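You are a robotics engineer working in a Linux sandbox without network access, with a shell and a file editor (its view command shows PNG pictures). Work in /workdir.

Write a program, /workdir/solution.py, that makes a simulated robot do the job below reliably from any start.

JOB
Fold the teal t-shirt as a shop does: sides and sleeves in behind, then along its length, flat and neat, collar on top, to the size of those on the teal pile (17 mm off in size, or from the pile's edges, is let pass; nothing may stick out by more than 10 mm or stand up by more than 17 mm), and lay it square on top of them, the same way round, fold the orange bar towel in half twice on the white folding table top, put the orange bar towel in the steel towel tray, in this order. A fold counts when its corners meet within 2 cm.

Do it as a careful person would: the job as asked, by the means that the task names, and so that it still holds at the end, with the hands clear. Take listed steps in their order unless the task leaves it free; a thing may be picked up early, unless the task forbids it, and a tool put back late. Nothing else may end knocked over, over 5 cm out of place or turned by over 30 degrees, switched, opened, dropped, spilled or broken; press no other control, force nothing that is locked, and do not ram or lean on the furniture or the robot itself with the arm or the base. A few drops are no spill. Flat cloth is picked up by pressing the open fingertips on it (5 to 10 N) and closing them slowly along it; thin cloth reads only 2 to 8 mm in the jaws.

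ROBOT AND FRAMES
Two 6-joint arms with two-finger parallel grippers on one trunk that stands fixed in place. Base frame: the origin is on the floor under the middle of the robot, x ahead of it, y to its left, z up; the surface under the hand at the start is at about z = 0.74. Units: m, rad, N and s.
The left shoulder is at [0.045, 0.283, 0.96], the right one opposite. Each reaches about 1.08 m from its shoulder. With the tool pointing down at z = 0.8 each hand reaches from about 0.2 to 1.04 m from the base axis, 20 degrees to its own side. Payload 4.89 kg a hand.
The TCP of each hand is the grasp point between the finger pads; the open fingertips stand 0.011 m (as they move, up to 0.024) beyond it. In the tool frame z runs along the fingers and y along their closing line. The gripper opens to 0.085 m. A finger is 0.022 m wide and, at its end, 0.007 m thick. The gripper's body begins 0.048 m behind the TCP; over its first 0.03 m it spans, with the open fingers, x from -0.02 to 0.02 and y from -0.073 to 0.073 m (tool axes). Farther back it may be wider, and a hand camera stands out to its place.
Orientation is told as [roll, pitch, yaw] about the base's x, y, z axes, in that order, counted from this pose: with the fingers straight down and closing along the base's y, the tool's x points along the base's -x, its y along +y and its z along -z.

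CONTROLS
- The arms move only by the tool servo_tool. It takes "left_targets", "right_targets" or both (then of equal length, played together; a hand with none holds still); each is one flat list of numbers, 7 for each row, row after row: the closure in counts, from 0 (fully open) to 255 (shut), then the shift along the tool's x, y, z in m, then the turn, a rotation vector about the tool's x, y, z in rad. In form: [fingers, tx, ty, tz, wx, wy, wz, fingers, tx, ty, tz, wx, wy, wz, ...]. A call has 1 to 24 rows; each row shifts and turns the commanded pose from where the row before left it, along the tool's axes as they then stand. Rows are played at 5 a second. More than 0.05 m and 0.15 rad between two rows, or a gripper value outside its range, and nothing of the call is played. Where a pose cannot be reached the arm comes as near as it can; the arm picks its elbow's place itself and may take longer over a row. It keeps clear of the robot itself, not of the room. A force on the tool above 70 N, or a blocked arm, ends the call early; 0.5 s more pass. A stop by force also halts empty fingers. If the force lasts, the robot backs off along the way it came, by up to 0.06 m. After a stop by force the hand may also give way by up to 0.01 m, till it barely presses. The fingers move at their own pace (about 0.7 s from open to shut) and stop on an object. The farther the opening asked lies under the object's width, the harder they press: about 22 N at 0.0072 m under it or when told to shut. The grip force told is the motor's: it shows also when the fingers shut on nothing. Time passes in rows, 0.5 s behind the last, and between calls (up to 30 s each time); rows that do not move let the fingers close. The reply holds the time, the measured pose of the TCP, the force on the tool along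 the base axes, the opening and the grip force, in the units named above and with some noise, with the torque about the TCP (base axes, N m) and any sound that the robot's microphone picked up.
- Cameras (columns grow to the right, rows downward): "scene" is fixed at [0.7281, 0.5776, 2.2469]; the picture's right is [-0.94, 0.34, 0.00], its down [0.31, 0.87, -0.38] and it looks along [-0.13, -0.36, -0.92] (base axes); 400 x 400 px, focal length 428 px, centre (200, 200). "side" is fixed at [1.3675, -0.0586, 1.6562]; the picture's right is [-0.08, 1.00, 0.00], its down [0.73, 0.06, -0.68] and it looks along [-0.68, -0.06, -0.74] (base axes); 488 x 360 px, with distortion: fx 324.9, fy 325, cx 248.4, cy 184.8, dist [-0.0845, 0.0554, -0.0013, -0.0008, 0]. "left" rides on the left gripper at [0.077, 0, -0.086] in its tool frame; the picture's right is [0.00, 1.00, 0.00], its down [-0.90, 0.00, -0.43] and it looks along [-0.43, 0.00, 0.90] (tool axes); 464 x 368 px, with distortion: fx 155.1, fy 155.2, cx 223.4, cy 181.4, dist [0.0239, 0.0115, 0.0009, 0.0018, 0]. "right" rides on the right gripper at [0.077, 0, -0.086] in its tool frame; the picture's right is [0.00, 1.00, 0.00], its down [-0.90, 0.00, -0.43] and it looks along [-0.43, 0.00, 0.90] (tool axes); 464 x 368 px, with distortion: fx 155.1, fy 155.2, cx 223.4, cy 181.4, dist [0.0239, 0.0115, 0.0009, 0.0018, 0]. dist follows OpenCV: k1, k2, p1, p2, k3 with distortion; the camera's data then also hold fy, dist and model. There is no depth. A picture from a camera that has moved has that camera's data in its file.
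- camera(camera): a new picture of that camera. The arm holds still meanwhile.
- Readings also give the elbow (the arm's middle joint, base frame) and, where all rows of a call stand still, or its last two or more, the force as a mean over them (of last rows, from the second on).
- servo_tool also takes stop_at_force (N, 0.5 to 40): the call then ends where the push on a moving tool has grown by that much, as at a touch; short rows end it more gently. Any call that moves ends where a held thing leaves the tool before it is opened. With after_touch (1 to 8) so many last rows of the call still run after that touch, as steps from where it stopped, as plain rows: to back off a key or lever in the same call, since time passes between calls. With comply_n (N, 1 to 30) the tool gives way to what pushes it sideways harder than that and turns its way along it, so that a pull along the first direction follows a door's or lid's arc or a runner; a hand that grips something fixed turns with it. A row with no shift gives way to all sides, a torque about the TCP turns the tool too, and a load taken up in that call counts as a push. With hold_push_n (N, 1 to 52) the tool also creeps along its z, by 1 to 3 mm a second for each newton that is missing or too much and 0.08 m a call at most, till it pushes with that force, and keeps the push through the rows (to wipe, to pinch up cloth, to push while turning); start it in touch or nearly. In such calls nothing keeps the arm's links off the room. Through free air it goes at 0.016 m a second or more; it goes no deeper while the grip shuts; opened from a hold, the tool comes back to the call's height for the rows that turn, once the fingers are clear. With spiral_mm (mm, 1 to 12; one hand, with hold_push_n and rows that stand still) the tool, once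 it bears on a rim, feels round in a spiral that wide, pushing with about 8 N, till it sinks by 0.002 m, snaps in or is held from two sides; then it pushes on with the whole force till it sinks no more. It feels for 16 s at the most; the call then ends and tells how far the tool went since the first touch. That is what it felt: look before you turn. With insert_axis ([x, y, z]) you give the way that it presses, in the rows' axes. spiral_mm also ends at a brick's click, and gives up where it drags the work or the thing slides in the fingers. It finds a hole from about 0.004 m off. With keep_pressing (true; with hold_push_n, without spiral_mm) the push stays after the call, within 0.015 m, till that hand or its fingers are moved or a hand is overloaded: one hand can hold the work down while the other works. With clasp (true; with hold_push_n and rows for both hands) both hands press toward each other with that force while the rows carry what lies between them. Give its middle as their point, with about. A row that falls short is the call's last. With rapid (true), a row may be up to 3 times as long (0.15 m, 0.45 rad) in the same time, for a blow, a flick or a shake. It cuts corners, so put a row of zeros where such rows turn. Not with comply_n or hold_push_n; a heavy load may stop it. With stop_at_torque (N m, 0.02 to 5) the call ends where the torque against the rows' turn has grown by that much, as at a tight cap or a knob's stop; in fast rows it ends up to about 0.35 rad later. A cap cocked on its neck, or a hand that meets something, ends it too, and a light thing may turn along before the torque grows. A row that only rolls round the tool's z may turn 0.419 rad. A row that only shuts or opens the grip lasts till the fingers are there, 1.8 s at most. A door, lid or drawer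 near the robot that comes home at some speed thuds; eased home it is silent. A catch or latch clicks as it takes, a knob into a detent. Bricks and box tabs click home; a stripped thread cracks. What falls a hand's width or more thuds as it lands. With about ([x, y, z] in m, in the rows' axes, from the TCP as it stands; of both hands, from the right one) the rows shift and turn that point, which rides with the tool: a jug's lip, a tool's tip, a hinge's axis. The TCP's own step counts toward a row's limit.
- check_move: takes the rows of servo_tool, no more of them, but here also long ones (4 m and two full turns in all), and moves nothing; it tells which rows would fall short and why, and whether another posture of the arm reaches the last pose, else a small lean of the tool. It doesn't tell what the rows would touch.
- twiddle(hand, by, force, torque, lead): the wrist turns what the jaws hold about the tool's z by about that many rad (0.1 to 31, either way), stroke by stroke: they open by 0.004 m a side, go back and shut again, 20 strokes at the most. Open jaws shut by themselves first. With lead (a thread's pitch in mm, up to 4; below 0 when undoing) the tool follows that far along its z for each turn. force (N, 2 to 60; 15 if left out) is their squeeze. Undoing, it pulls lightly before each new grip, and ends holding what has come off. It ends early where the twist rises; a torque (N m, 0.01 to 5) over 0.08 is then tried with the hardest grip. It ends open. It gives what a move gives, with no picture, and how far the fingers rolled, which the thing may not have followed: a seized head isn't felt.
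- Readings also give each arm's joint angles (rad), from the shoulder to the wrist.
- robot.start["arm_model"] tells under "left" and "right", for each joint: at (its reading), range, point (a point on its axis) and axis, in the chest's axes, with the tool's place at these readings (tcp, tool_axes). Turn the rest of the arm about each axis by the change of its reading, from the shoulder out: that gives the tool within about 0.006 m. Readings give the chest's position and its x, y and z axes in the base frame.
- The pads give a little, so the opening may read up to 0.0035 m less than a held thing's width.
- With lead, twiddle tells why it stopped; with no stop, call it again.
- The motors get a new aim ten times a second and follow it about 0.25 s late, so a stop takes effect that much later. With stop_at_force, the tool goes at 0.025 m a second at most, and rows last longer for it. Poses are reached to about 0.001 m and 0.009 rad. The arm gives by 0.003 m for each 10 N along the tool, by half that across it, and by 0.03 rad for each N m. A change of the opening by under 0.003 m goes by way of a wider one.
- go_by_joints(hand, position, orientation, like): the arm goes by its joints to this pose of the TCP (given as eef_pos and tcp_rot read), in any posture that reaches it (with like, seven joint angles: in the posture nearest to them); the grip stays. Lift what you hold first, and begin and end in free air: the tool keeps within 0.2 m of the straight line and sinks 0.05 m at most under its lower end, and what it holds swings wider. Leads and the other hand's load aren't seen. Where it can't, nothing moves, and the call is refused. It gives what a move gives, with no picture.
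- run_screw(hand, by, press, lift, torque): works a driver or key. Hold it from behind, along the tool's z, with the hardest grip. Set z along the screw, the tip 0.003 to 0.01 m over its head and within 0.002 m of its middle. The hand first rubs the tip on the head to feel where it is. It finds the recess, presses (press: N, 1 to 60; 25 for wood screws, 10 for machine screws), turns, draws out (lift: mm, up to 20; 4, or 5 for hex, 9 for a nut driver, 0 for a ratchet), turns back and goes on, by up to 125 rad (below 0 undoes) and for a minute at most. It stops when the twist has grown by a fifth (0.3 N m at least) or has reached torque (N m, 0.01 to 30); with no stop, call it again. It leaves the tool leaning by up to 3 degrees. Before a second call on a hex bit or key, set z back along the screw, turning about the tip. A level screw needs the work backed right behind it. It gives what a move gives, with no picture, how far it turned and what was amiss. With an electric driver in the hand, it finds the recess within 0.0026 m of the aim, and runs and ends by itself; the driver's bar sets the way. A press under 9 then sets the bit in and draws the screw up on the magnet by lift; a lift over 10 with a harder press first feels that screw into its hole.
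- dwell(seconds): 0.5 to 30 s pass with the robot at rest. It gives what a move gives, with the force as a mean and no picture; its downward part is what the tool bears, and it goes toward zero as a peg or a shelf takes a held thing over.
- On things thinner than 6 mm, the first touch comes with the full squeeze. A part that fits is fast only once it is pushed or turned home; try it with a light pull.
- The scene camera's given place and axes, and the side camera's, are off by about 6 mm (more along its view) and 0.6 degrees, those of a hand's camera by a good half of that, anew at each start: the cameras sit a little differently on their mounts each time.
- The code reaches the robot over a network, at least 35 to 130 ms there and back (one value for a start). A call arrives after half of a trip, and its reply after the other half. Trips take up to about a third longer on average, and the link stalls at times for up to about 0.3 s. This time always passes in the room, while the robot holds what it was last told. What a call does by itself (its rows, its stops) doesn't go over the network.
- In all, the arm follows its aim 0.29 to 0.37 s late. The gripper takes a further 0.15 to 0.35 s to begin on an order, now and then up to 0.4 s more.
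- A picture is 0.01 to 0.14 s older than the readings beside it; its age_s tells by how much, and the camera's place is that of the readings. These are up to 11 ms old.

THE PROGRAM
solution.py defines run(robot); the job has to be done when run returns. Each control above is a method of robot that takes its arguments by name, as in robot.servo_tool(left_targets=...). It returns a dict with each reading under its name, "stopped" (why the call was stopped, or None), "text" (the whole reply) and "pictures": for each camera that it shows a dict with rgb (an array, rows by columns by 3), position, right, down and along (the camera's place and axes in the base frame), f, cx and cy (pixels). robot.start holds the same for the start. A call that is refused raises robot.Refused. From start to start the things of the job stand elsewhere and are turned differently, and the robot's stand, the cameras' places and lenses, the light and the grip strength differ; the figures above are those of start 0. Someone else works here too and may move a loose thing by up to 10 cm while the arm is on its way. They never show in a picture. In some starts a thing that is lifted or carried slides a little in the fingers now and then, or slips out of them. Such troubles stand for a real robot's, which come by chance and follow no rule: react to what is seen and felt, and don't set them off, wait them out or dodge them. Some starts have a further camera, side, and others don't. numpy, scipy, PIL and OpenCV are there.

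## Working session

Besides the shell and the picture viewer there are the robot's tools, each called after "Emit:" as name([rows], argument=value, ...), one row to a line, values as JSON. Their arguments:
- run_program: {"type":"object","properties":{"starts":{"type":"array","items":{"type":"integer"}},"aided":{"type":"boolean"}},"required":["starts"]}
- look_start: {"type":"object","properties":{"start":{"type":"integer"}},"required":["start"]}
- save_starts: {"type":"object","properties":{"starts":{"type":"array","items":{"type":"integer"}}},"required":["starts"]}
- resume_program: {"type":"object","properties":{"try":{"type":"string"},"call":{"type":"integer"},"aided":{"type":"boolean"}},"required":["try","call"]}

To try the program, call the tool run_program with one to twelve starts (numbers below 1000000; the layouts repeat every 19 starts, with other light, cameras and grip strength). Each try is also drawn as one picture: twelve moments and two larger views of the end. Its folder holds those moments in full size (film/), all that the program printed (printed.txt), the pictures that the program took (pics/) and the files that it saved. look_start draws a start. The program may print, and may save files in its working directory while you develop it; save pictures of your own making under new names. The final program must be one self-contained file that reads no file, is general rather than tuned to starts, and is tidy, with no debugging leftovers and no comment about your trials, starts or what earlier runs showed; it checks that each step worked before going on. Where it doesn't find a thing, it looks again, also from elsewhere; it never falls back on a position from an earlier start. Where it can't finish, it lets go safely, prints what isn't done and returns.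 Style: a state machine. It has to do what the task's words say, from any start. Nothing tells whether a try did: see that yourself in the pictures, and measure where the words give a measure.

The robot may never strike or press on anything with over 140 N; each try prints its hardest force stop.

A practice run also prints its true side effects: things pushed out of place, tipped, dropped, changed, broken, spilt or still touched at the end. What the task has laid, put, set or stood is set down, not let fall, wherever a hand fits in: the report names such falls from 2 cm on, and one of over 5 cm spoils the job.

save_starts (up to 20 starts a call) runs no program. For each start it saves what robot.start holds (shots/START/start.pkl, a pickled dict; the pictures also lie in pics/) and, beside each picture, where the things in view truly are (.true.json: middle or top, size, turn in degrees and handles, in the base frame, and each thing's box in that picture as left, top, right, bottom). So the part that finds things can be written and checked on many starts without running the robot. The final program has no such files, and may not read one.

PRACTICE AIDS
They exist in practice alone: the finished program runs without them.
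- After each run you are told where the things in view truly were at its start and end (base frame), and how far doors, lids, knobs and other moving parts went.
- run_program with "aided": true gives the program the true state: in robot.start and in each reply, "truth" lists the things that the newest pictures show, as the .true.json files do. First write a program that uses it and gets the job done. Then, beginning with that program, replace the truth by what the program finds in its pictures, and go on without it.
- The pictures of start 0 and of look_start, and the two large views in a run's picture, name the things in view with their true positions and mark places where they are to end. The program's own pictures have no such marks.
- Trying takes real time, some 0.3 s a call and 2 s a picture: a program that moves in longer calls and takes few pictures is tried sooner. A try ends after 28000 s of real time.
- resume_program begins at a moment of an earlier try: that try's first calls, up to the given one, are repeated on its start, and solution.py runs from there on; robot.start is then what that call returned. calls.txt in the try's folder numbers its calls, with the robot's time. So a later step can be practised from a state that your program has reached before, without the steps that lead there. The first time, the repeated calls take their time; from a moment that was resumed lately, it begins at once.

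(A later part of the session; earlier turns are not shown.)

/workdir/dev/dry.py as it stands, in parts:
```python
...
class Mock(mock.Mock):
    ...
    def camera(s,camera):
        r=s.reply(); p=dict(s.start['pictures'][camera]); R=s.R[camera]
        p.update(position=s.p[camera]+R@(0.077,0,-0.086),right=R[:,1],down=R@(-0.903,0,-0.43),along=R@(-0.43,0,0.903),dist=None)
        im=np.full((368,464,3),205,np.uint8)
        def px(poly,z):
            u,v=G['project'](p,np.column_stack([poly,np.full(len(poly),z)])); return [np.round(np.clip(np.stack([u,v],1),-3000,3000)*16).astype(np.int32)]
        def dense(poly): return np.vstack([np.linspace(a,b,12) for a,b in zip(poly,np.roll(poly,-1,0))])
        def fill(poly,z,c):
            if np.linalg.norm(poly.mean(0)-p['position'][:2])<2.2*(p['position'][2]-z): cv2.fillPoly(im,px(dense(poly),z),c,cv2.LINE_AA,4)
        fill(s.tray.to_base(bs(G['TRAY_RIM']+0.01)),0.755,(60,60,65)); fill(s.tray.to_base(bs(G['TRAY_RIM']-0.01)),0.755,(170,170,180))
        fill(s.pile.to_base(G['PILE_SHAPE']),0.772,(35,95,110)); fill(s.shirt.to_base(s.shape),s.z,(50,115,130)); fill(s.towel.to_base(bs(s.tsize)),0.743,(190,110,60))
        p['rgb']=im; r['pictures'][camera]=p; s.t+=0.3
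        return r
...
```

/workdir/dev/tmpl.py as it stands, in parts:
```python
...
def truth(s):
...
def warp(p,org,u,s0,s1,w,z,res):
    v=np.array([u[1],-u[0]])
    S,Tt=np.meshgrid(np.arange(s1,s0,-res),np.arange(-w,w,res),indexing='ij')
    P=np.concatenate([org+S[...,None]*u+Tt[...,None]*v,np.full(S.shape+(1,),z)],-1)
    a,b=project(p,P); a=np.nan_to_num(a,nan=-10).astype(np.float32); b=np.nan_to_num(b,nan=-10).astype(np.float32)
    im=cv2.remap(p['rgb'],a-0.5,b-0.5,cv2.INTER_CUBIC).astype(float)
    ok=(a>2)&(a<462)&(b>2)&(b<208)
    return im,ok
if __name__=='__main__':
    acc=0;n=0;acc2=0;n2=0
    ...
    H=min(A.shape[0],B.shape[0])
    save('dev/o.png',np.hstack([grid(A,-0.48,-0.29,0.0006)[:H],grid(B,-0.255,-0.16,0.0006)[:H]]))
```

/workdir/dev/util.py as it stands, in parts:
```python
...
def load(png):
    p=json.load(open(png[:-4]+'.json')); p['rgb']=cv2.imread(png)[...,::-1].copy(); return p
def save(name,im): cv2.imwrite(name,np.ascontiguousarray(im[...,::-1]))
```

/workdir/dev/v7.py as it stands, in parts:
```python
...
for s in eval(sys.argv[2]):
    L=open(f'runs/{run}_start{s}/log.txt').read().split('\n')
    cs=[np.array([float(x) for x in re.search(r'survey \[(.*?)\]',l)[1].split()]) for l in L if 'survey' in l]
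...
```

Emit:
run_program(starts=[0,2,3,5,6,7,9,10,13,14,16,18], aided=true)

```text
start 0: the program ran to its end; ended at 249 s after 91 calls; force stops 0; side effects: none; picture: runs/010_start0/film.png
truly, at the start (base frame, m): teal t-shirt middle [0.689, 0.05, 0.742]; orange bar towel middle [0.774, -0.39, 0.741]; white folding table top top [0.62, 0.05, 0.74], turned 90.0 degrees; towel tray top [0.432, 0.435, 0.744], turned -90.0 degrees; folded teal t-shirt middle [0.74, 0.412, 0.771], turned 119.0 degrees; folded teal t-shirt middle [0.738, 0.423, 0.75], turned 116.0 degrees; steel towel tray middle [0.432, 0.435, 0.75], turned -90.0 degrees
truly, at the end (base frame, m): teal t-shirt middle [0.752, 0.422, 0.792]; orange bar towel middle [0.774, -0.39, 0.741]; white folding table top top [0.62, 0.05, 0.74], turned 90.0 degrees; towel tray top [0.432, 0.435, 0.744], turned -90.0 degrees; steel towel tray middle [0.432, 0.435, 0.75], turned -90.0 degrees; folded teal t-shirt middle [0.74, 0.412, 0.771], turned 119.0 degrees; folded teal t-shirt middle [0.738, 0.423, 0.75], turned 116.0 degrees
TROUBLE NEATEN_STACK stopped in row 3 (left hand): the held thing left the tool; the commanded pose is now the measured one

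start 2: the program ran to its end; ended at 406 s after 155 calls; force stops 0; side effects: none; picture: runs/010_start2/film.png
truly, at the start (base frame, m): teal t-shirt middle [0.739, -0.05, 0.742]; orange bar towel middle [0.785, -0.514, 0.741]; white folding table top top [0.67, -0.05, 0.74], turned 90.0 degrees; towel tray top [0.543, 0.374, 0.744], turned 8.0 degrees; folded teal t-shirt middle [0.834, 0.295, 0.771], turned 94.0 degrees; folded teal t-shirt middle [0.832, 0.301, 0.75], turned 92.0 degrees; steel towel tray middle [0.543, 0.374, 0.75], turned 8.0 degrees
truly, at the end (base frame, m): teal t-shirt middle [0.844, 0.298, 0.792]; orange bar towel middle [0.542, 0.364, 0.748]; white folding table top top [0.67, -0.05, 0.74], turned 90.0 degrees; towel tray top [0.543, 0.374, 0.744], turned 8.0 degrees; steel towel tray middle [0.543, 0.374, 0.75], turned 8.0 degrees

start 3: the program ran to its end; ended at 254 s after 90 calls; force stops 0; side effects: none; picture: runs/010_start3/film.png
truly, at the start (base frame, m): teal t-shirt middle [0.689, -0.001, 0.742]; orange bar towel middle [0.755, -0.452, 0.741]; white folding table top top [0.62, 0.0, 0.74], turned 90.0 degrees; towel tray top [0.516, 0.42, 0.744], turned 166.0 degrees; steel towel tray middle [0.516, 0.42, 0.75], turned 166.0 degrees
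truly, at the end (base frame, m): teal t-shirt middle [0.833, 0.376, 0.795]; orange bar towel middle [0.755, -0.452, 0.741]; white folding table top top [0.62, 0.0, 0.74], turned 90.0 degrees; towel tray top [0.516, 0.42, 0.744], turned 166.0 degrees; steel towel tray middle [0.516, 0.42, 0.75], turned 166.0 degrees
TROUBLE NEATEN_STACK stopped in row 4 (left hand): the held thing left the tool; the commanded pose is now the measured one

start 5: the program ran to its end; ended at 442 s after 167 calls; force stops 0; side effects: none; picture: runs/010_start5/film.png
truly, at the start (base frame, m): teal t-shirt middle [0.661, -0.05, 0.742]; orange bar towel middle [0.595, 0.401, 0.741]; white folding table top top [0.73, -0.05, 0.74], turned -90.0 degrees; towel tray top [0.915, -0.502, 0.744], turned -8.0 degrees; folded teal t-shirt middle [0.569, -0.418, 0.771], turned -104.0 degrees; folded teal t-shirt middle [0.565, -0.428, 0.75], turned -106.0 degrees
truly, at the end (base frame, m): teal t-shirt middle [0.547, -0.418, 0.792]; orange bar towel middle [0.926, -0.5, 0.748]; white folding table top top [0.73, -0.05, 0.74], turned -90.0 degrees; towel tray top [0.915, -0.502, 0.744], turned -8.0 degrees; folded teal t-shirt middle [0.57, -0.418, 0.771], turned -104.0 degrees; folded teal t-shirt middle [0.565, -0.428, 0.75], turned -106.0 degrees

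start 6: the program ran to its end; ended at 263 s after 92 calls; force stops 0; side effects: none; picture: runs/010_start6/film.png
truly, at the start (base frame, m): teal t-shirt middle [0.689, 0.05, 0.742]; orange bar towel middle [0.761, -0.377, 0.741]; white folding table top top [0.62, 0.05, 0.74], turned 90.0 degrees; towel tray top [0.437, 0.504, 0.744], turned 108.0 degrees; folded teal t-shirt middle [0.774, 0.404, 0.771], turned 82.0 degrees; folded teal t-shirt middle [0.777, 0.418, 0.75], turned 80.0 degrees; steel towel tray middle [0.437, 0.504, 0.75], turned 108.0 degrees
truly, at the end (base frame, m): teal t-shirt middle [0.791, 0.403, 0.792]; orange bar towel middle [0.761, -0.377, 0.741]; white folding table top top [0.62, 0.05, 0.74], turned 90.0 degrees; towel tray top [0.437, 0.504, 0.744], turned 108.0 degrees; steel towel tray middle [0.437, 0.504, 0.75], turned 108.0 degrees; folded teal t-shirt middle [0.774, 0.404, 0.771], turned 82.0 degrees
TROUBLE NEATEN_STACK stopped in row 4 (left hand): the held thing left the tool; the commanded pose is now the measured one

start 7: the program ran to its end; ended at 445 s after 168 calls; force stops 0; side effects: none; picture: runs/010_start7/film.png
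truly, at the start (base frame, m): teal t-shirt middle [0.661, -0.05, 0.742]; orange bar towel middle [0.634, 0.403, 0.741]; white folding table top top [0.73, -0.05, 0.74], turned -90.0 degrees; towel tray top [0.846, -0.523, 0.744], turned 116.0 degrees; folded teal t-shirt middle [0.549, -0.399, 0.771], turned -81.0 degrees; folded teal t-shirt middle [0.551, -0.402, 0.75], turned -84.0 degrees
truly, at the end (base frame, m): teal t-shirt middle [0.522, -0.405, 0.793]; orange bar towel middle [0.845, -0.5, 0.757]; white folding table top top [0.73, -0.05, 0.74], turned -90.0 degrees; towel tray top [0.846, -0.523, 0.744], turned 116.0 degrees; folded teal t-shirt middle [0.549, -0.399, 0.771], turned -81.0 degrees; folded teal t-shirt middle [0.551, -0.402, 0.75], turned -84.0 degrees

start 9: the program ran to its end; ended at 447 s after 165 calls; force stops 0; side effects: none; picture: runs/010_start9/film.png
truly, at the start (base frame, m): teal t-shirt middle [0.689, 0.1, 0.742]; orange bar towel middle [0.746, -0.328, 0.741]; white folding table top top [0.62, 0.1, 0.74], turned 90.0 degrees; towel tray top [0.491, 0.531, 0.744], turned -64.0 degrees; folded teal t-shirt middle [0.779, 0.421, 0.771], turned 92.0 degrees; folded teal t-shirt middle [0.779, 0.429, 0.75], turned 90.0 degrees
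truly, at the end (base frame, m): teal t-shirt middle [0.8, 0.422, 0.793]; orange bar towel middle [0.492, 0.518, 0.748]; white folding table top top [0.62, 0.1, 0.74], turned 90.0 degrees; towel tray top [0.491, 0.531, 0.744], turned -64.0 degrees; steel towel tray middle [0.491, 0.531, 0.75], turned -64.0 degrees; folded teal t-shirt middle [0.779, 0.421, 0.771], turned 92.0 degrees; folded teal t-shirt middle [0.779, 0.429, 0.75], turned 90.0 degrees

start 10: the program ran to its end; ended at 199 s after 75 calls; force stops 0; side effects: none; picture: runs/010_start10/film.png
truly, at the start (base frame, m): teal t-shirt middle [0.661, -0.05, 0.742]; orange bar towel middle [0.637, 0.411, 0.741]; white folding table top top [0.73, -0.05, 0.74], turned -90.0 degrees; towel tray top [0.906, -0.454, 0.744], turned 64.0 degrees; folded teal t-shirt middle [0.565, -0.38, 0.771], turned -75.0 degrees; folded teal t-shirt middle [0.567, -0.383, 0.75], turned -77.0 degrees
truly, at the end (base frame, m): teal t-shirt middle [0.534, -0.387, 0.793]; orange bar towel middle [0.637, 0.411, 0.741]; white folding table top top [0.73, -0.05, 0.74], turned -90.0 degrees; towel tray top [0.906, -0.454, 0.744], turned 64.0 degrees; folded teal t-shirt middle [0.568, -0.381, 0.771], turned -76.0 degrees; folded teal t-shirt middle [0.567, -0.383, 0.75], turned -77.0 degrees
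TROUBLE NEATEN_STACK stopped in row 4 (right hand): the held thing left the tool; the commanded pose is now the measured one

start 13: the program ran to its end; ended at 435 s after 167 calls; force stops 0; side effects: none; picture: runs/010_start13/film.png
truly, at the start (base frame, m): teal t-shirt middle [0.689, 0.1, 0.742]; orange bar towel middle [0.77, -0.373, 0.741]; white folding table top top [0.62, 0.1, 0.74], turned 90.0 degrees; towel tray top [0.503, 0.538, 0.744], turned 88.0 degrees; folded teal t-shirt middle [0.76, 0.492, 0.771], turned 90.0 degrees; folded teal t-shirt middle [0.761, 0.502, 0.75], turned 87.0 degrees; steel towel tray middle [0.503, 0.538, 0.75], turned 88.0 degrees
truly, at the end (base frame, m): teal t-shirt middle [0.783, 0.488, 0.791]; orange bar towel middle [0.5, 0.503, 0.756]; white folding table top top [0.62, 0.1, 0.74], turned 90.0 degrees; towel tray top [0.503, 0.538, 0.744], turned 88.0 degrees; steel towel tray middle [0.503, 0.538, 0.75], turned 88.0 degrees; folded teal t-shirt middle [0.76, 0.492, 0.771], turned 90.0 degrees; folded teal t-shirt middle [0.761, 0.502, 0.75], turned 87.0 degrees

start 14: the program ran to its end; ended at 449 s after 172 calls; force stops 0; side effects: none; picture: runs/010_start14/film.png
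truly, at the start (base frame, m): teal t-shirt middle [0.739, -0.001, 0.742]; orange bar towel middle [0.775, -0.437, 0.741]; white folding table top top [0.67, 0.0, 0.74], turned 90.0 degrees; towel tray top [0.553, 0.425, 0.744], turned 3.0 degrees; folded teal t-shirt middle [0.873, 0.297, 0.771], turned 91.0 degrees; steel towel tray middle [0.553, 0.425, 0.75], turned 3.0 degrees; folded teal t-shirt middle [0.874, 0.306, 0.75], turned 88.0 degrees
truly, at the end (base frame, m): teal t-shirt middle [0.891, 0.298, 0.793]; orange bar towel middle [0.568, 0.429, 0.756]; white folding table top top [0.67, 0.0, 0.74], turned 90.0 degrees; towel tray top [0.553, 0.425, 0.744], turned 3.0 degrees; steel towel tray middle [0.553, 0.425, 0.75], turned 3.0 degrees

start 16: the program ran to its end; ended at 410 s after 153 calls; force stops 0; side effects: none; picture: runs/010_start16/film.png
truly, at the start (base frame, m): teal t-shirt middle [0.689, 0.099, 0.742]; orange bar towel middle [0.759, -0.352, 0.741]; white folding table top top [0.62, 0.1, 0.74], turned 90.0 degrees; towel tray top [0.45, 0.551, 0.744], turned 95.0 degrees; folded teal t-shirt middle [0.78, 0.473, 0.771], turned 92.0 degrees; folded teal t-shirt middle [0.78, 0.481, 0.75], turned 90.0 degrees
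truly, at the end (base frame, m): teal t-shirt middle [0.798, 0.475, 0.792]; orange bar towel middle [0.448, 0.545, 0.748]; white folding table top top [0.62, 0.1, 0.74], turned 90.0 degrees; towel tray top [0.45, 0.551, 0.744], turned 95.0 degrees; steel towel tray middle [0.45, 0.551, 0.75], turned 95.0 degrees; folded teal t-shirt middle [0.788, 0.477, 0.771], turned 92.0 degrees; folded teal t-shirt middle [0.782, 0.481, 0.75], turned 90.0 degrees

start 18: the program ran to its end; ended at 391 s after 155 calls; force stops 0; side effects: none; picture: runs/010_start18/film.png
truly, at the start (base frame, m): teal t-shirt middle [0.639, 0.049, 0.742]; orange bar towel middle [0.681, -0.423, 0.741]; white folding table top top [0.57, 0.05, 0.74], turned 90.0 degrees; towel tray top [0.425, 0.44, 0.744], turned 177.0 degrees; folded teal t-shirt middle [0.729, 0.379, 0.771], turned 109.0 degrees; folded teal t-shirt middle [0.726, 0.385, 0.75], turned 107.0 degrees; steel towel tray middle [0.425, 0.44, 0.75], turned 177.0 degrees
truly, at the end (base frame, m): teal t-shirt middle [0.743, 0.383, 0.793]; orange bar towel middle [0.425, 0.432, 0.748]; white folding table top top [0.57, 0.05, 0.74], turned 90.0 degrees; towel tray top [0.425, 0.44, 0.744], turned 177.0 degrees; steel towel tray middle [0.425, 0.44, 0.75], turned 177.0 degrees; folded teal t-shirt middle [0.729, 0.379, 0.771], turned 109.0 degrees; folded teal t-shirt middle [0.726, 0.385, 0.75], turned 107.0 degrees
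```

```bash
cd /workdir; cat > dev/lg.sh <<'EOF'
#!/bin/bash
# usage: lg.sh RUN START : compact log
sed -e 's/\[[^]]*\] w/w/g' -e 's/ real=[0-9]*//' runs/$1_start$2/log.txt | grep -v "gathered\|pics \|TRUTH folded\|TRUTH steel" | cut -c1-${3:-170}
EOF
chmod +x dev/lg.sh; dev/lg.sh 010 0; dev/lg.sh 010 13; for s in 0 2 3 5 6 7 9 10 13 14 16 18; do echo "== $s $(head -1 runs/010_start$s/log.txt | cut -c1-75)"; sed -n '/NEATEN/,/INSPECT_TOWEL/p' runs/010_start$s/log.txt | awk '/PAT/{printf " %s:",$2} /TRUTH teal/{printf " %s",$NF} /force/{printf " F=%s",$NF} /stack/{printf " |%s|",$0} END{print ""}' | tr -s ' '; done
```

```text
{'iron': 1, 'z': 0.787, 'pats': ['end', 'ridge', 'sides', 'middle'], 'hoverpics': 1, 'overpics': 1, 'TOWEL_RIDGE': 0.02}
FIND_THINGS t=0.0
INSPECT_SHIRT t=8.7
   TRUTH teal t [0.689, 0.05, 0.742] [[0.552, 0.291, 0.743], [0.597, -0.212, 0.743], [0.934, -0.096, 0.742], [0.905, 0.236, 0.742]] 0.748
   fit [0.9196 0.0696] 185.1 err 0.0013 0.0034 extent [-0.002 -0.258] [0.446 0.258]
FOLD_FIRST_SIDE t=24.5
   shut t=53.4  | l w3.6 f22 Fz1.3 | r w3.6 f22 Fz3.0
   carried t=58.0  | r w3.6 f22 Fz-0.2 | l w3.6 f21 Fz-0.5
INSPECT_SHIRT t=61.9
   TRUTH teal t [0.696, -0.034, 0.744] [[0.562, 0.179, 0.742], [0.522, -0.173, 0.747], [0.935, -0.137, 0.75], [0.915, 0.121, 0.747]] 0.76
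   fit [ 0.9297 -0.0459] 184.8 err 0.0022 0.0061 extent [-0.007 -0.262] [0.447 0.098]
FOLD_SECOND_SIDE t=74.8
   shut t=96.6  | l w3.2 f22 Fz1.5 | r w3.8 f22 Fz3.2
   carried t=101.4  | r w3.8 f21 Fz-0.5 | l w3.2 f22 Fz0.3
INSPECT_SHIRT t=104.7
   TRUTH teal t [0.701, -0.063, 0.747] [[0.498, 0.005, 0.754], [0.525, -0.169, 0.746], [0.934, -0.136, 0.743], [0.916, 0.055, 0.743]] 0.765
   fit [ 0.934  -0.0417] 185.1 err 0.0019 0.0066 extent [-0.007 -0.098] [0.447 0.097]
PRESS_CREASES t=116.8
   patted t=135.9  | l w84.9 f0 Fz0.1 | r w85.4 f0 Fz0.1
INSPECT_SHIRT t=135.9
   TRUTH teal t [0.701, -0.064, 0.746] [[0.498, -0.005, 0.749], [0.528, -0.172, 0.743], [0.933, -0.14, 0.742], [0.915, 0.058, 0.742]] 0.761
   fit [ 0.9336 -0.042 ] 185.2 err 0.0022 0.0072 extent [-0.003 -0.101] [0.445 0.099]
STACK_SHIRT t=147.6
   pile [0.7423 0.4122] -151.3
   shut t=184.9  | l w5.9 f22 Fz0.2 | r w7.0 f19 Fz6.7
   carried t=190.8  | l w5.9 f22 Fz0.4 | r w6.4 f18 Fz0.3
   carried t=195.4  | l w5.9 f22 Fz0.3 | r w6.4 f18 Fz-0.2
   carried t=201.7  | l w5.9 f21 Fz-0.7
NEATEN_STACK t=204.6
   TRUTH teal t [0.75, 0.42, 0.795] [[0.618, 0.461, 0.796], [0.723, 0.279, 0.787], [0.877, 0.39, 0.803], [0.79, 0.541, 0.798]] 0.818
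   stack [-0.121 -0.115] [0.114 0.108]
   patted t=227.3  | l w43.8 f0 Fz-0.6
   PAT end
   TRUTH teal t [0.751, 0.421, 0.794] [[0.618, 0.461, 0.796], [0.724, 0.279, 0.788], [0.882, 0.39, 0.795], [0.8, 0.543, 0.788]] 0.812
   patted t=233.8  | l w43.8 f0 Fz-1.3
   PAT ridge
   TRUTH teal t [0.752, 0.422, 0.793] [[0.62, 0.466, 0.788], [0.724, 0.279, 0.787], [0.882, 0.39, 0.795], [0.8, 0.544, 0.785]] 0.812
   CUT time: 244.2 left_eef_pos: [0.7391, 0.3304, 0.8455] left_tcp_rot: [0.011, -0.003, -1.07] left_wrist_force: [0.3, 0.5, -1.1] left_moment: [0.01, 0.03, 0.01] left_gri
   TROUBLE stopped in row 3 (left hand): the held thing left the tool; the commanded pose is now the measured one t=244.2 stopped in row 3 (left hand): the held thing lef
{'iron': 1, 'z': 0.787, 'pats': ['end3', 'ridge', 'sides', 'middle'], 'hoverpics': 1, 'overpics': 1, 'TOWEL_RIDGE': 0.03}
FIND_THINGS t=0.0
INSPECT_SHIRT t=9.2
   TRUTH teal t [0.689, 0.1, 0.742] [[0.552, 0.341, 0.743], [0.597, -0.162, 0.743], [0.934, -0.046, 0.742], [0.905, 0.286, 0.742]] 0.748
   fit [0.9179 0.1206] 185.4 err 0.0016 0.0033 extent [-0.    -0.256] [0.445 0.256]
FOLD_FIRST_SIDE t=23.9
   shut t=42.7  | l w3.7 f21 Fz5.3 | r w3.7 f21 Fz5.3
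   carried t=46.5  | l w3.7 f21 Fz-0.5 | r w3.7 f20 Fz0.2
INSPECT_SHIRT t=49.7
   TRUTH teal t [0.697, 0.017, 0.744] [[0.56, 0.229, 0.743], [0.519, -0.115, 0.764], [0.937, -0.082, 0.751], [0.914, 0.175, 0.742]] 0.769
   fit [0.929  0.0088] 185.7 err 0.0020 0.0058 extent [-0.007 -0.26 ] [0.444 0.096]
FOLD_SECOND_SIDE t=61.9
   shut t=90.7  | l w3.4 f21 Fz1.6 | r w3.0 f20 Fz6.5
   carried t=95.2  | l w3.4 f21 Fz-0.7 | r w3.0 f20 Fz-0.5
INSPECT_SHIRT t=98.5
   TRUTH teal t [0.7, -0.013, 0.747] [[0.497, 0.051, 0.751], [0.525, -0.123, 0.745], [0.936, -0.086, 0.743], [0.913, 0.113, 0.742]] 0.763
   fit [0.9306 0.0144] 186.9 err 0.0030 0.0099 extent [-0.002 -0.1  ] [0.442 0.099]
PRESS_CREASES t=111.6
   patted t=129.6  | l w85.0 f0 Fz0.5 | r w85.4 f0 Fz-0.7
INSPECT_SHIRT t=129.6
   TRUTH teal t [0.7, -0.013, 0.746] [[0.498, 0.05, 0.749], [0.529, -0.126, 0.742], [0.936, -0.086, 0.743], [0.908, 0.117, 0.742]] 0.762
   fit [0.9293 0.0151] 187.0 err 0.0033 0.0112 extent [-0.    -0.102] [0.44 0.1 ]
STACK_SHIRT t=141.7
   pile [0.7612 0.4921] -180.0
   shut t=180.5  | l w7.1 f16 Fz6.3 | r w7.3 f19 Fz5.7
   carried t=187.4  | l w6.3 f15 Fz-0.6 | r w6.8 f17 Fz-0.2
   carried t=191.1  | l w6.3 f15 Fz-0.1 | r w6.8 f18 Fz0.7
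   carried t=198.3  | l w6.3 f14 Fz-0.3
NEATEN_STACK t=201.7
   TRUTH teal t [0.781, 0.489, 0.793] [[0.674, 0.589, 0.798], [0.684, 0.392, 0.791], [0.878, 0.408, 0.802], [0.874, 0.58, 0.799]] 0.819
   stack [-0.125 -0.098] [0.108 0.105]
   patted t=222.8  | l w44.0 f0 Fz0.3
   PAT end3
   TRUTH teal t [0.782, 0.488, 0.792] [[0.673, 0.588, 0.8], [0.685, 0.392, 0.793], [0.884, 0.408, 0.794], [0.88, 0.581, 0.786]] 0.815
   patted t=229.7  | l w44.0 f0 Fz-0.1
   PAT ridge
   TRUTH teal t [0.782, 0.488, 0.792] [[0.674, 0.587, 0.802], [0.687, 0.392, 0.794], [0.886, 0.408, 0.795], [0.88, 0.58, 0.784]] 0.813
   patted t=241.9  | l w60.3 f0 Fz0.6
   PAT sides
   TRUTH teal t [0.782, 0.488, 0.791] [[0.675, 0.588, 0.805], [0.688, 0.391, 0.795], [0.885, 0.407, 0.794], [0.879, 0.581, 0.784]] 0.81
   patted t=252.6  | l w70.3 f0 Fz0.7
   PAT middle
   TRUTH teal t [0.782, 0.488, 0.791] [[0.675, 0.587, 0.805], [0.687, 0.391, 0.794], [0.885, 0.406, 0.793], [0.879, 0.581, 0.784]] 0.81
   force t=255.1  | l w44.6 f1 Fz5.9
   TRUTH teal t [0.783, 0.488, 0.791] [[0.675, 0.587, 0.806], [0.688, 0.391, 0.794], [0.885, 0.406, 0.793], [0.88, 0.581, 0.784]] 0.81
   stack [-0.128 -0.1  ] [0.106 0.105]
INSPECT_TOWEL t=264.6
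   TRUTH orange [0.77, -0.373, 0.741] [[0.605, -0.241, 0.742], [0.599, -0.498, 0.742], [0.935, -0.505, 0.741], [0.939, -0.247, 0.741]] 0.751
   fit [ 0.7684 -0.373 ] -1.2 err 0.0044 0.0114 extent [-0.168 -0.127] [0.167 0.126]
SLIDE_TOWEL t=277.5
INSPECT_TOWEL t=290.3
   TRUTH orange [0.631, -0.088, 0.741] [[0.458, -0.206, 0.742], [0.792, -0.227, 0.741], [0.805, 0.031, 0.741], [0.47, 0.052, 0.742]] 0.748
   fit [ 0.6302 -0.0886] -3.6 err 0.0034 0.0063 extent [-0.167 -0.128] [0.167 0.128]
FOLD_TOWEL_ONCE t=298.7
   shut t=320.8  | l w2.5 f16 Fz3.7 | r w2.6 f21 Fz0.8
   carried t=324.1  | l w2.5 f16 Fz-0.1 | r w2.6 f21 Fz-0.4
INSPECT_TOWEL t=327.4
   TRUTH orange [0.632, -0.04, 0.743] [[0.46, -0.091, 0.743], [0.798, -0.113, 0.743], [0.803, 0.013, 0.753], [0.468, 0.035, 0.755]] 0.755
   fit [ 0.6316 -0.0388] -3.8 err 0.0010 0.0040 extent [-0.174 -0.066] [0.171 0.066]
FOLD_TOWEL_TWICE t=339.8
   shut t=354.7  | l w3.7 f21 Fz4.2
   carried t=356.1  | l w3.7 f21 Fz-0.8
   shut t=358.6  | r w4.9 f21 Fz0.4
   carried t=362.8  | l w3.7 f21 Fz-0.6 | r w4.6 f20 Fz-1.1
INSPECT_TOWEL t=365.9
   TRUTH orange [0.583, -0.034, 0.744] [[0.497, -0.089, 0.741], [0.665, -0.102, 0.746], [0.674, 0.027, 0.75], [0.508, 0.037, 0.758]] 0.758
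   fit [ 0.5828 -0.0314] -4.2 err 0.0014 0.0038 extent [-0.088 -0.068] [0.087 0.067]
PUT_TOWEL_IN_TRAY t=376.6
   tray [0.501 0.538] -93.0
   shut t=402.3  | l w12.9 f19 Fz5.8
   carried t=404.9  | l w12.4 f18 Fz-1.2
   carried t=408.5  | l w12.0 f17 Fz-0.2
   carried t=412.0  | l w12.0 f17 Fz-0.1
CHECK_TRAY t=415.1
   TRUTH orange [0.5, 0.503, 0.756] [[0.448, 0.62, 0.745], [0.497, 0.384, 0.764], [0.562, 0.39, 0.764], [0.522, 0.611, 0.766]] 0.791
== 0 {'iron': 1, 'z': 0.787, 'pats': ['end', 'ridge', 'sides', 'middle'], 'hover
 0.818 | stack [-0.121 -0.115] [0.114 0.108]| end: 0.812 ridge: 0.812 F=Fz-0.6
== 2 {'iron': 0, 'z': 0.787, 'pats': ['end', 'ridge', 'sides', 'middle'], 'hover
 0.824 | stack [-0.109 -0.112] [0.12 0.097]| end: 0.817 ridge: 0.816 sides: 0.814 middle: 0.81 F=Fz9.8 0.81 | stack [-0.115 -0.111] [0.118 0.098]|
== 3 {'iron': 1, 'z': 0.785, 'pats': ['end3', 'ridge', 'sides', 'middle'], 'hove
 0.822 | stack [-0.122 -0.099] [0.121 0.103]| end3: 0.821 ridge: 0.821 F=Fz1.2
== 5 {'iron': 1, 'z': 0.787, 'pats': ['ridge', 'end', 'middle', 'sides'], 'hover
 0.819 | stack [-0.12 -0.117] [0.101 0.1 ]| ridge: 0.815 end: 0.814 middle: 0.814 sides: 0.81 F=Fz8.0 0.81 | stack [-0.124 -0.115] [0.1 0.1]|
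== 6 {'iron': 1, 'z': 0.785, 'pats': ['middle', 'ridge', 'end3', 'sides'], 'hove
 0.82 | stack [-0.117 -0.103] [0.116 0.096]| middle: 0.818 ridge: 0.811 end3: 0.811 F=Fz-0.3
== 7 {'iron': 1, 'z': 0.785, 'pats': ['end', 'ridge', 'sides', 'middle'], 'hover
 0.823 | stack [-0.124 -0.112] [0.109 0.099]| end: 0.822 ridge: 0.822 sides: 0.821 middle: 0.816 F=Fz13.7 0.816 | stack [-0.129 -0.112] [0.103 0.099]|
== 9 {'iron': 1, 'z': 0.789, 'pats': ['end', 'ridge', 'sides', 'middle'], 'hover
 0.818 | stack [-0.122 -0.097] [0.104 0.099]| end: 0.817 ridge: 0.817 sides: 0.811 middle: 0.809 F=Fz5.8 0.81 | stack [-0.122 -0.096] [0.105 0.099]|
== 10 {'iron': 0, 'z': 0.785, 'pats': ['end', 'ridge', 'sides', 'middle'], 'hover
 0.825 | stack [-0.126 -0.104] [0.104 0.098]| end: 0.814 ridge: 0.815 F=Fz-0.4
== 13 {'iron': 1, 'z': 0.787, 'pats': ['end3', 'ridge', 'sides', 'middle'], 'hove
 0.819 | stack [-0.125 -0.098] [0.108 0.105]| end3: 0.815 ridge: 0.813 sides: 0.81 middle: 0.81 F=Fz5.9 0.81 | stack [-0.128 -0.1 ] [0.106 0.105]|
== 14 {'iron': 1, 'z': 0.787, 'pats': ['sides', 'ridge', 'end', 'middle'], 'hover
 0.821 | stack [-0.122 -0.104] [0.107 0.103]| sides: 0.817 ridge: 0.817 end: 0.817 middle: 0.812 F=Fz8.4 0.812 | stack [-0.125 -0.106] [0.108 0.103]|
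== 16 {'iron': 0, 'z': 0.787, 'pats': ['ridge', 'end3', 'sides', 'middle'], 'hove
 0.821 | stack [-0.123 -0.108] [0.104 0.098]| ridge: 0.815 end3: 0.815 sides: 0.814 middle: 0.811 F=Fz6.5 0.811 | stack [-0.123 -0.107] [0.104 0.099]|
== 18 {'iron': 0, 'z': 0.785, 'pats': ['end3', 'sides', 'ridge', 'middle'], 'hove
 0.824 | stack [-0.113 -0.098] [0.113 0.097]| end3: 0.821 sides: 0.826 ridge: 0.817 middle: 0.814 F=Fz13.3 0.814 | stack [-0.117 -0.1 ] [0.111 0.099]|
```

```bash
cd /workdir; cat > dev/vw.py <<'EOF'
"""vw.py RUN starts what [out]: what = list of (STATE, k[, j]) -> k-th look logged in that state; drawn from above"""
import sys,glob,re; sys.path.insert(0,'dev')
from tmpl import *
def looks(run,s):
    L=open(f'runs/{run}_start{s}/log.txt').read().split('\n'); F=[f for f in sorted(glob.glob(f'runs/{run}_start{s}/pics/*.png')) if '/000_' not in f]
    out=[]; prev=state=None
    for i,l in enumerate(L):
        if re.match(r'^[A-Z_]+ t=',l): prev,state=state,l.split()[0]
        if l.strip().startswith('pics'):
            a,b=map(int,l.split()[1:3]); fit=next((x for x in L[i+1:i+3] if x.strip().startswith('fit')),None)
            if fit: m=re.match(r'\s*fit \[(.*?)\] (\S+)',fit); fit=(np.array(m[1].split(),float),np.radians(float(m[2])))
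            out.append(dict(state=state,prev=prev,files=(F[a],F[b]),fit=fit))
    return out
def tile(run,s,name,k,j=0,res=0.001):
    T=truth(s%19); LL=[l for l in looks(run,s) if l['state']==name or (l['prev']==name and l['state'].startswith('INSPECT'))]
    if name.startswith(('NEATEN','CHECK')): LL=[l for l in LL if l['state']==name]
    size={'NEATEN_STACK':(0.15,0.13),'CHECK_STACK':(0.15,0.13),'CHECK_TRAY':(0.15,0.13),'FOLD_TOWEL_TWICE':(0.12,0.1),'FOLD_TOWEL_ONCE':(0.19,0.1),'SLIDE_TOWEL':(0.19,0.16),'FOLD_FIRST_SIDE':(0.25,0.28),'FIND_THINGS':(0.25,0.28)}.get(name,(0.25,0.13))
    try: l=LL[k]
    except IndexError: return np.zeros((len(np.arange(size[0],-size[0],-res)),len(np.arange(-size[1],size[1],res)),3),np.uint8)
    box=None; z=0.745
    if 'STACK' in name and name!='STACK_SHIRT': p=T['folded teal t-shirt']; c=p['centre'][:2]; a=np.radians(p['yaw']+90); box=(0.1145,0.0945); z=0.796
    elif name=='CHECK_TRAY': p=T['towel tray']; c=p['top'][:2]; a=np.radians(p['yaw'])
    elif l['fit'] is None: c=np.array(load(l['files'][0])['position'][:2]); a=0
    else:
        c,a=l['fit']
        if 'TOWEL' not in name: c=c+0.22*np.array([np.cos(a),np.sin(a)])
    u=np.array([np.cos(a),np.sin(a)])
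    im,ok=warp(load(l['files'][j]),np.array(c),u,-size[0],size[0],size[1],z,res); im=np.ascontiguousarray(im.clip(0,255).astype(np.uint8))
    if box:
        q=lambda s,t:(int((t+size[1])/res),int((size[0]-s)/res)); cv2.rectangle(im,q(box[0],-box[1]),q(-box[0],box[1]),(255,0,0),1)
    cv2.putText(im,str(s),(4,16),0,0.6,(255,0,0),2); return im
if __name__=='__main__':
    run=sys.argv[1]; S=eval(sys.argv[2]); rows=[]; per=int(sys.argv[4]) if len(sys.argv)>4 else 6
    for w in sys.argv[3].split(','):
        p=w.split(':'); ims=[tile(run,s,p[0],int(p[1]) if len(p)>1 else 0,int(p[2]) if len(p)>2 else 0,float(p[3]) if len(p)>3 else 0.001) for s in S]
        while len(ims)%per: ims.append(ims[0]*0)
        rows+=[np.hstack(ims[i:i+per]) for i in range(0,len(ims),per)]
    W=max(r.shape[1] for r in rows); save('dev/o.png',np.vstack([np.pad(r,((0,0),(0,W-r.shape[1]),(0,0))) for r in rows]))
EOF
python dev/vw.py 010 "[0,2,3,5,6,7,9,10,13,14,16,18]" NEATEN_STACK:0,NEATEN_STACK:1
```

```text
(no output)
```

View /workdir/dev/o.png

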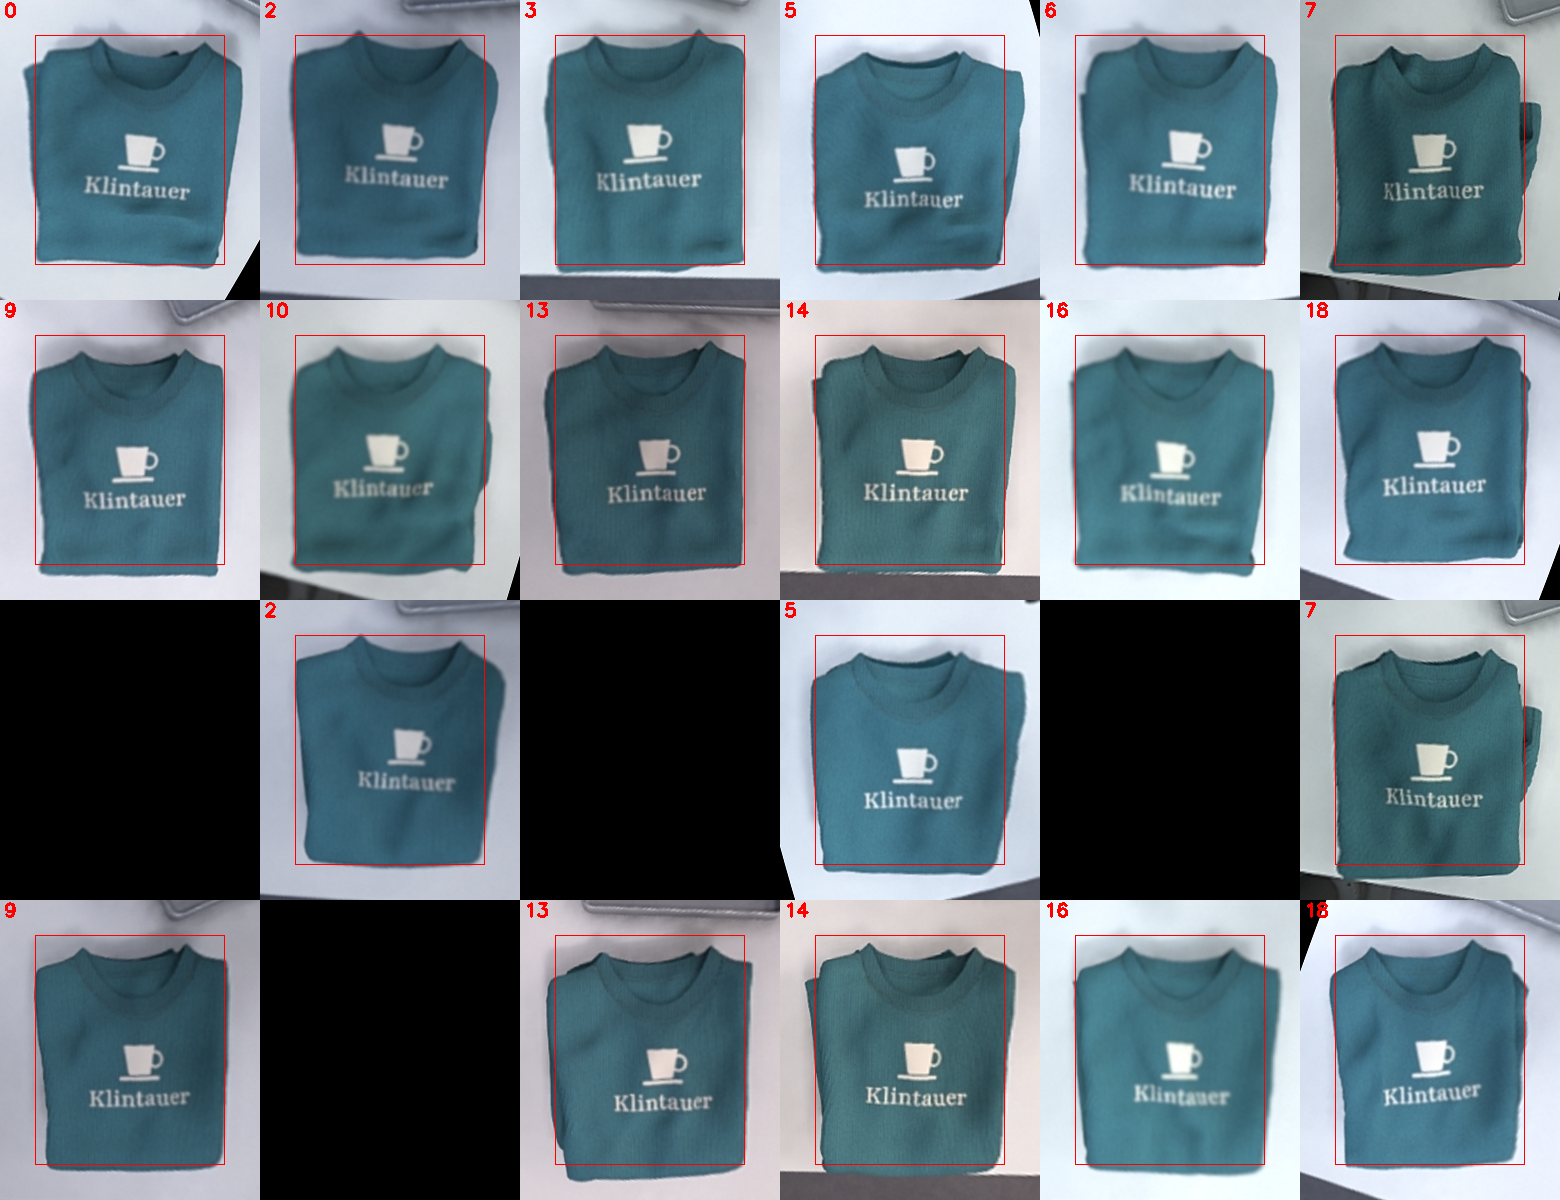

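```bash
cd /workdir; python dev/vw.py 010 "[0,2,3,5,6,7,9,10,13,14,16,18]" FOLD_SECOND_SIDE:0; cp dev/o.png dev/m.png; python dev/vw.py 010 "[2,5,7,9,13,14,16,18]" FOLD_TOWEL_ONCE:0,FOLD_TOWEL_TWICE:0,CHECK_TRAY:0 8; for s in 2 5 7 9 13 14 16 18; do echo "== $s $(head -1 runs/010_start$s/log.txt | grep -o 'RIDGE.*')"; dev/lg.sh 010 $s | sed -n '/FOLD_TOWEL_TWICE/,$p' | grep -v "carried\|tray"; done
```

```text
== 2 RIDGE': 0.03}
FOLD_TOWEL_TWICE t=319.5
   shut t=336.1  | l w3.2 f41 Fz4.7
   shut t=340.1  | r w4.3 f41 Fz0.9
INSPECT_TOWEL t=347.5
   TRUTH orange [0.587, -0.029, 0.745] [[0.497, -0.076, 0.741], [0.663, -0.102, 0.744], [0.681, 0.024, 0.754], [0.518, 0.049, 0.756]] 0.76
   fit [ 0.5868 -0.0248] -8.3 err 0.0021 0.0062 extent [-0.089 -0.069] [0.091 0.068]
PUT_TOWEL_IN_TRAY t=358.4
   shut t=381.6  | l w6.2 f28 Fz10.4
CHECK_TRAY t=394.2
   TRUTH orange [0.542, 0.364, 0.748] [[0.45, 0.42, 0.756], [0.46, 0.297, 0.751], [0.631, 0.313, 0.747], [0.611, 0.44, 0.745]] 0.764
== 5 RIDGE': 0.02}
FOLD_TOWEL_TWICE t=332.5
   shut t=348.2  | r w3.2 f39 Fz5.9
   shut t=352.2  | l w4.5 f40 Fz1.5
INSPECT_TOWEL t=359.2
   TRUTH orange [0.579, 0.036, 0.745] [[0.663, -0.023, 0.769], [0.666, 0.092, 0.742], [0.499, 0.097, 0.758], [0.499, -0.029, 0.757]] 0.769
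   fit [0.5786 0.0331] -0.1 err 0.0022 0.0069 extent [-0.088 -0.067] [0.093 0.069]
PUT_TOWEL_IN_TRAY t=369.8
   shut t=404.2  | r w2.9 f40 Fz1.5
   shut t=412.8  | r w3.1 f40 Fz5.1
CHECK_TRAY t=429.5
   TRUTH orange [0.926, -0.5, 0.748] [[1.021, -0.455, 0.746], [0.854, -0.425, 0.748], [0.828, -0.543, 0.745], [0.993, -0.579, 0.745]] 0.768
== 7 RIDGE': 0.03}
FOLD_TOWEL_TWICE t=340.7
   shut t=363.0  | r w3.9 f23 Fz-0.6
   shut t=367.1  | l w5.9 f22 Fz1.1
INSPECT_TOWEL t=374.3
   TRUTH orange [0.587, 0.037, 0.744] [[0.68, -0.022, 0.743], [0.666, 0.106, 0.742], [0.5, 0.087, 0.759], [0.514, -0.037, 0.756]] 0.759
   fit [0.5877 0.0339] 7.2 err 0.0011 0.0032 extent [-0.087 -0.066] [0.086 0.068]
PUT_TOWEL_IN_TRAY t=385.0
   shut t=412.2  | r w12.3 f20 Fz2.4
CHECK_TRAY t=425.2
   TRUTH orange [0.845, -0.5, 0.757] [[0.873, -0.417, 0.758], [0.794, -0.389, 0.778], [0.757, -0.515, 0.745], [0.866, -0.612, 0.775]] 0.786
== 9 RIDGE': 0.02}
FOLD_TOWEL_TWICE t=349.6
   shut t=372.9  | l w4.0 f23 Fz0.4
   shut t=377.3  | r w5.0 f23 Fz0.6
INSPECT_TOWEL t=384.6
   TRUTH orange [0.584, -0.038, 0.744] [[0.497, -0.093, 0.741], [0.665, -0.105, 0.744], [0.672, 0.023, 0.753], [0.508, 0.032, 0.757]] 0.758
   fit [ 0.5837 -0.036 ] -3.5 err 0.0012 0.0029 extent [-0.087 -0.068] [0.087 0.066]
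PUT_TOWEL_IN_TRAY t=395.7
   CUT time: 419.4 left_eef_pos: [0.5329, -0.034, 0.7666] left_tcp_rot: [-0.099, -0.002, 1.508] left_wrist_force: [0.0, 0.3, 1.3] left_moment: [-0.01, -0.02, 0.01] left_g
   shut t=420.9  | l w4.9 f24 Fz1.3
CHECK_TRAY t=434.3
   TRUTH orange [0.492, 0.518, 0.748] [[0.403, 0.572, 0.758], [0.47, 0.417, 0.749], [0.585, 0.473, 0.763], [0.518, 0.62, 0.759]] 0.763
== 13 RIDGE': 0.03}
FOLD_TOWEL_TWICE t=339.8
   shut t=354.7  | l w3.7 f21 Fz4.2
   shut t=358.6  | r w4.9 f21 Fz0.4
INSPECT_TOWEL t=365.9
   TRUTH orange [0.583, -0.034, 0.744] [[0.497, -0.089, 0.741], [0.665, -0.102, 0.746], [0.674, 0.027, 0.75], [0.508, 0.037, 0.758]] 0.758
   fit [ 0.5828 -0.0314] -4.2 err 0.0014 0.0038 extent [-0.088 -0.068] [0.087 0.067]
PUT_TOWEL_IN_TRAY t=376.6
   shut t=402.3  | l w12.9 f19 Fz5.8
CHECK_TRAY t=415.1
   TRUTH orange [0.5, 0.503, 0.756] [[0.448, 0.62, 0.745], [0.497, 0.384, 0.764], [0.562, 0.39, 0.764], [0.522, 0.611, 0.766]] 0.791
== 14 RIDGE': 0.03}
FOLD_TOWEL_TWICE t=340.6
   shut t=356.9  | l w8.5 f17 Fz6.2
   shut t=361.0  | r w2.3 f24 Fz0.1
INSPECT_TOWEL t=368.2
   TRUTH orange [0.61, -0.002, 0.753] [[0.495, -0.063, 0.741], [0.66, -0.107, 0.741], [0.69, 0.039, 0.768], [0.543, 0.046, 0.771]] 0.793
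   fit [ 0.5942 -0.0197] -14.4 err 0.0103 0.0452 extent [-0.091 -0.07 ] [0.11  0.111]
PUT_TOWEL_IN_TRAY t=379.2
   shut t=403.1  | l w2.7 f21 Fz3.5
   shut t=416.9  | l w2.9 f20 Fz3.9
   shut t=424.8  | l w3.5 f19 Fz3.6
CHECK_TRAY t=437.7
   TRUTH orange [0.568, 0.429, 0.756] [[0.443, 0.369, 0.751], [0.616, 0.336, 0.745], [0.68, 0.49, 0.753], [0.474, 0.459, 0.763]] 0.781
== 16 RIDGE': 0.02}
FOLD_TOWEL_TWICE t=307.6
   shut t=333.6  | l w2.8 f45 Fz0.7
   shut t=337.4  | r w3.9 f45 Fz0.2
INSPECT_TOWEL t=344.3
   TRUTH orange [0.577, -0.043, 0.744] [[0.49, 0.015, 0.757], [0.502, -0.112, 0.741], [0.668, -0.095, 0.745], [0.655, 0.033, 0.75]] 0.758
   fit [ 0.576  -0.0405] 6.3 err 0.0012 0.0030 extent [-0.087 -0.068] [0.087 0.066]
PUT_TOWEL_IN_TRAY t=354.7
   shut t=384.9  | l w4.0 f44 Fz4.2
CHECK_TRAY t=397.7
   TRUTH orange [0.448, 0.545, 0.748] [[0.379, 0.624, 0.756], [0.386, 0.458, 0.748], [0.512, 0.466, 0.75], [0.503, 0.632, 0.746]] 0.765
== 18 RIDGE': 0.03}
FOLD_TOWEL_TWICE t=305.7
   shut t=321.7  | l w3.5 f33 Fz5.0
   shut t=325.6  | r w5.0 f20 Fz-0.2
INSPECT_TOWEL t=332.6
   TRUTH orange [0.582, -0.042, 0.744] [[0.5, 0.022, 0.757], [0.501, -0.105, 0.757], [0.667, -0.101, 0.745], [0.663, 0.028, 0.75]] 0.757
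   fit [ 0.5798 -0.0392] 1.7 err 0.0024 0.0057 extent [-0.09  -0.069] [0.089 0.068]
PUT_TOWEL_IN_TRAY t=343.2
   shut t=366.5  | l w5.4 f22 Fz5.7
CHECK_TRAY t=379.7
   TRUTH orange [0.425, 0.432, 0.748] [[0.329, 0.38, 0.749], [0.491, 0.355, 0.747], [0.504, 0.497, 0.745], [0.343, 0.502, 0.755]] 0.77
```

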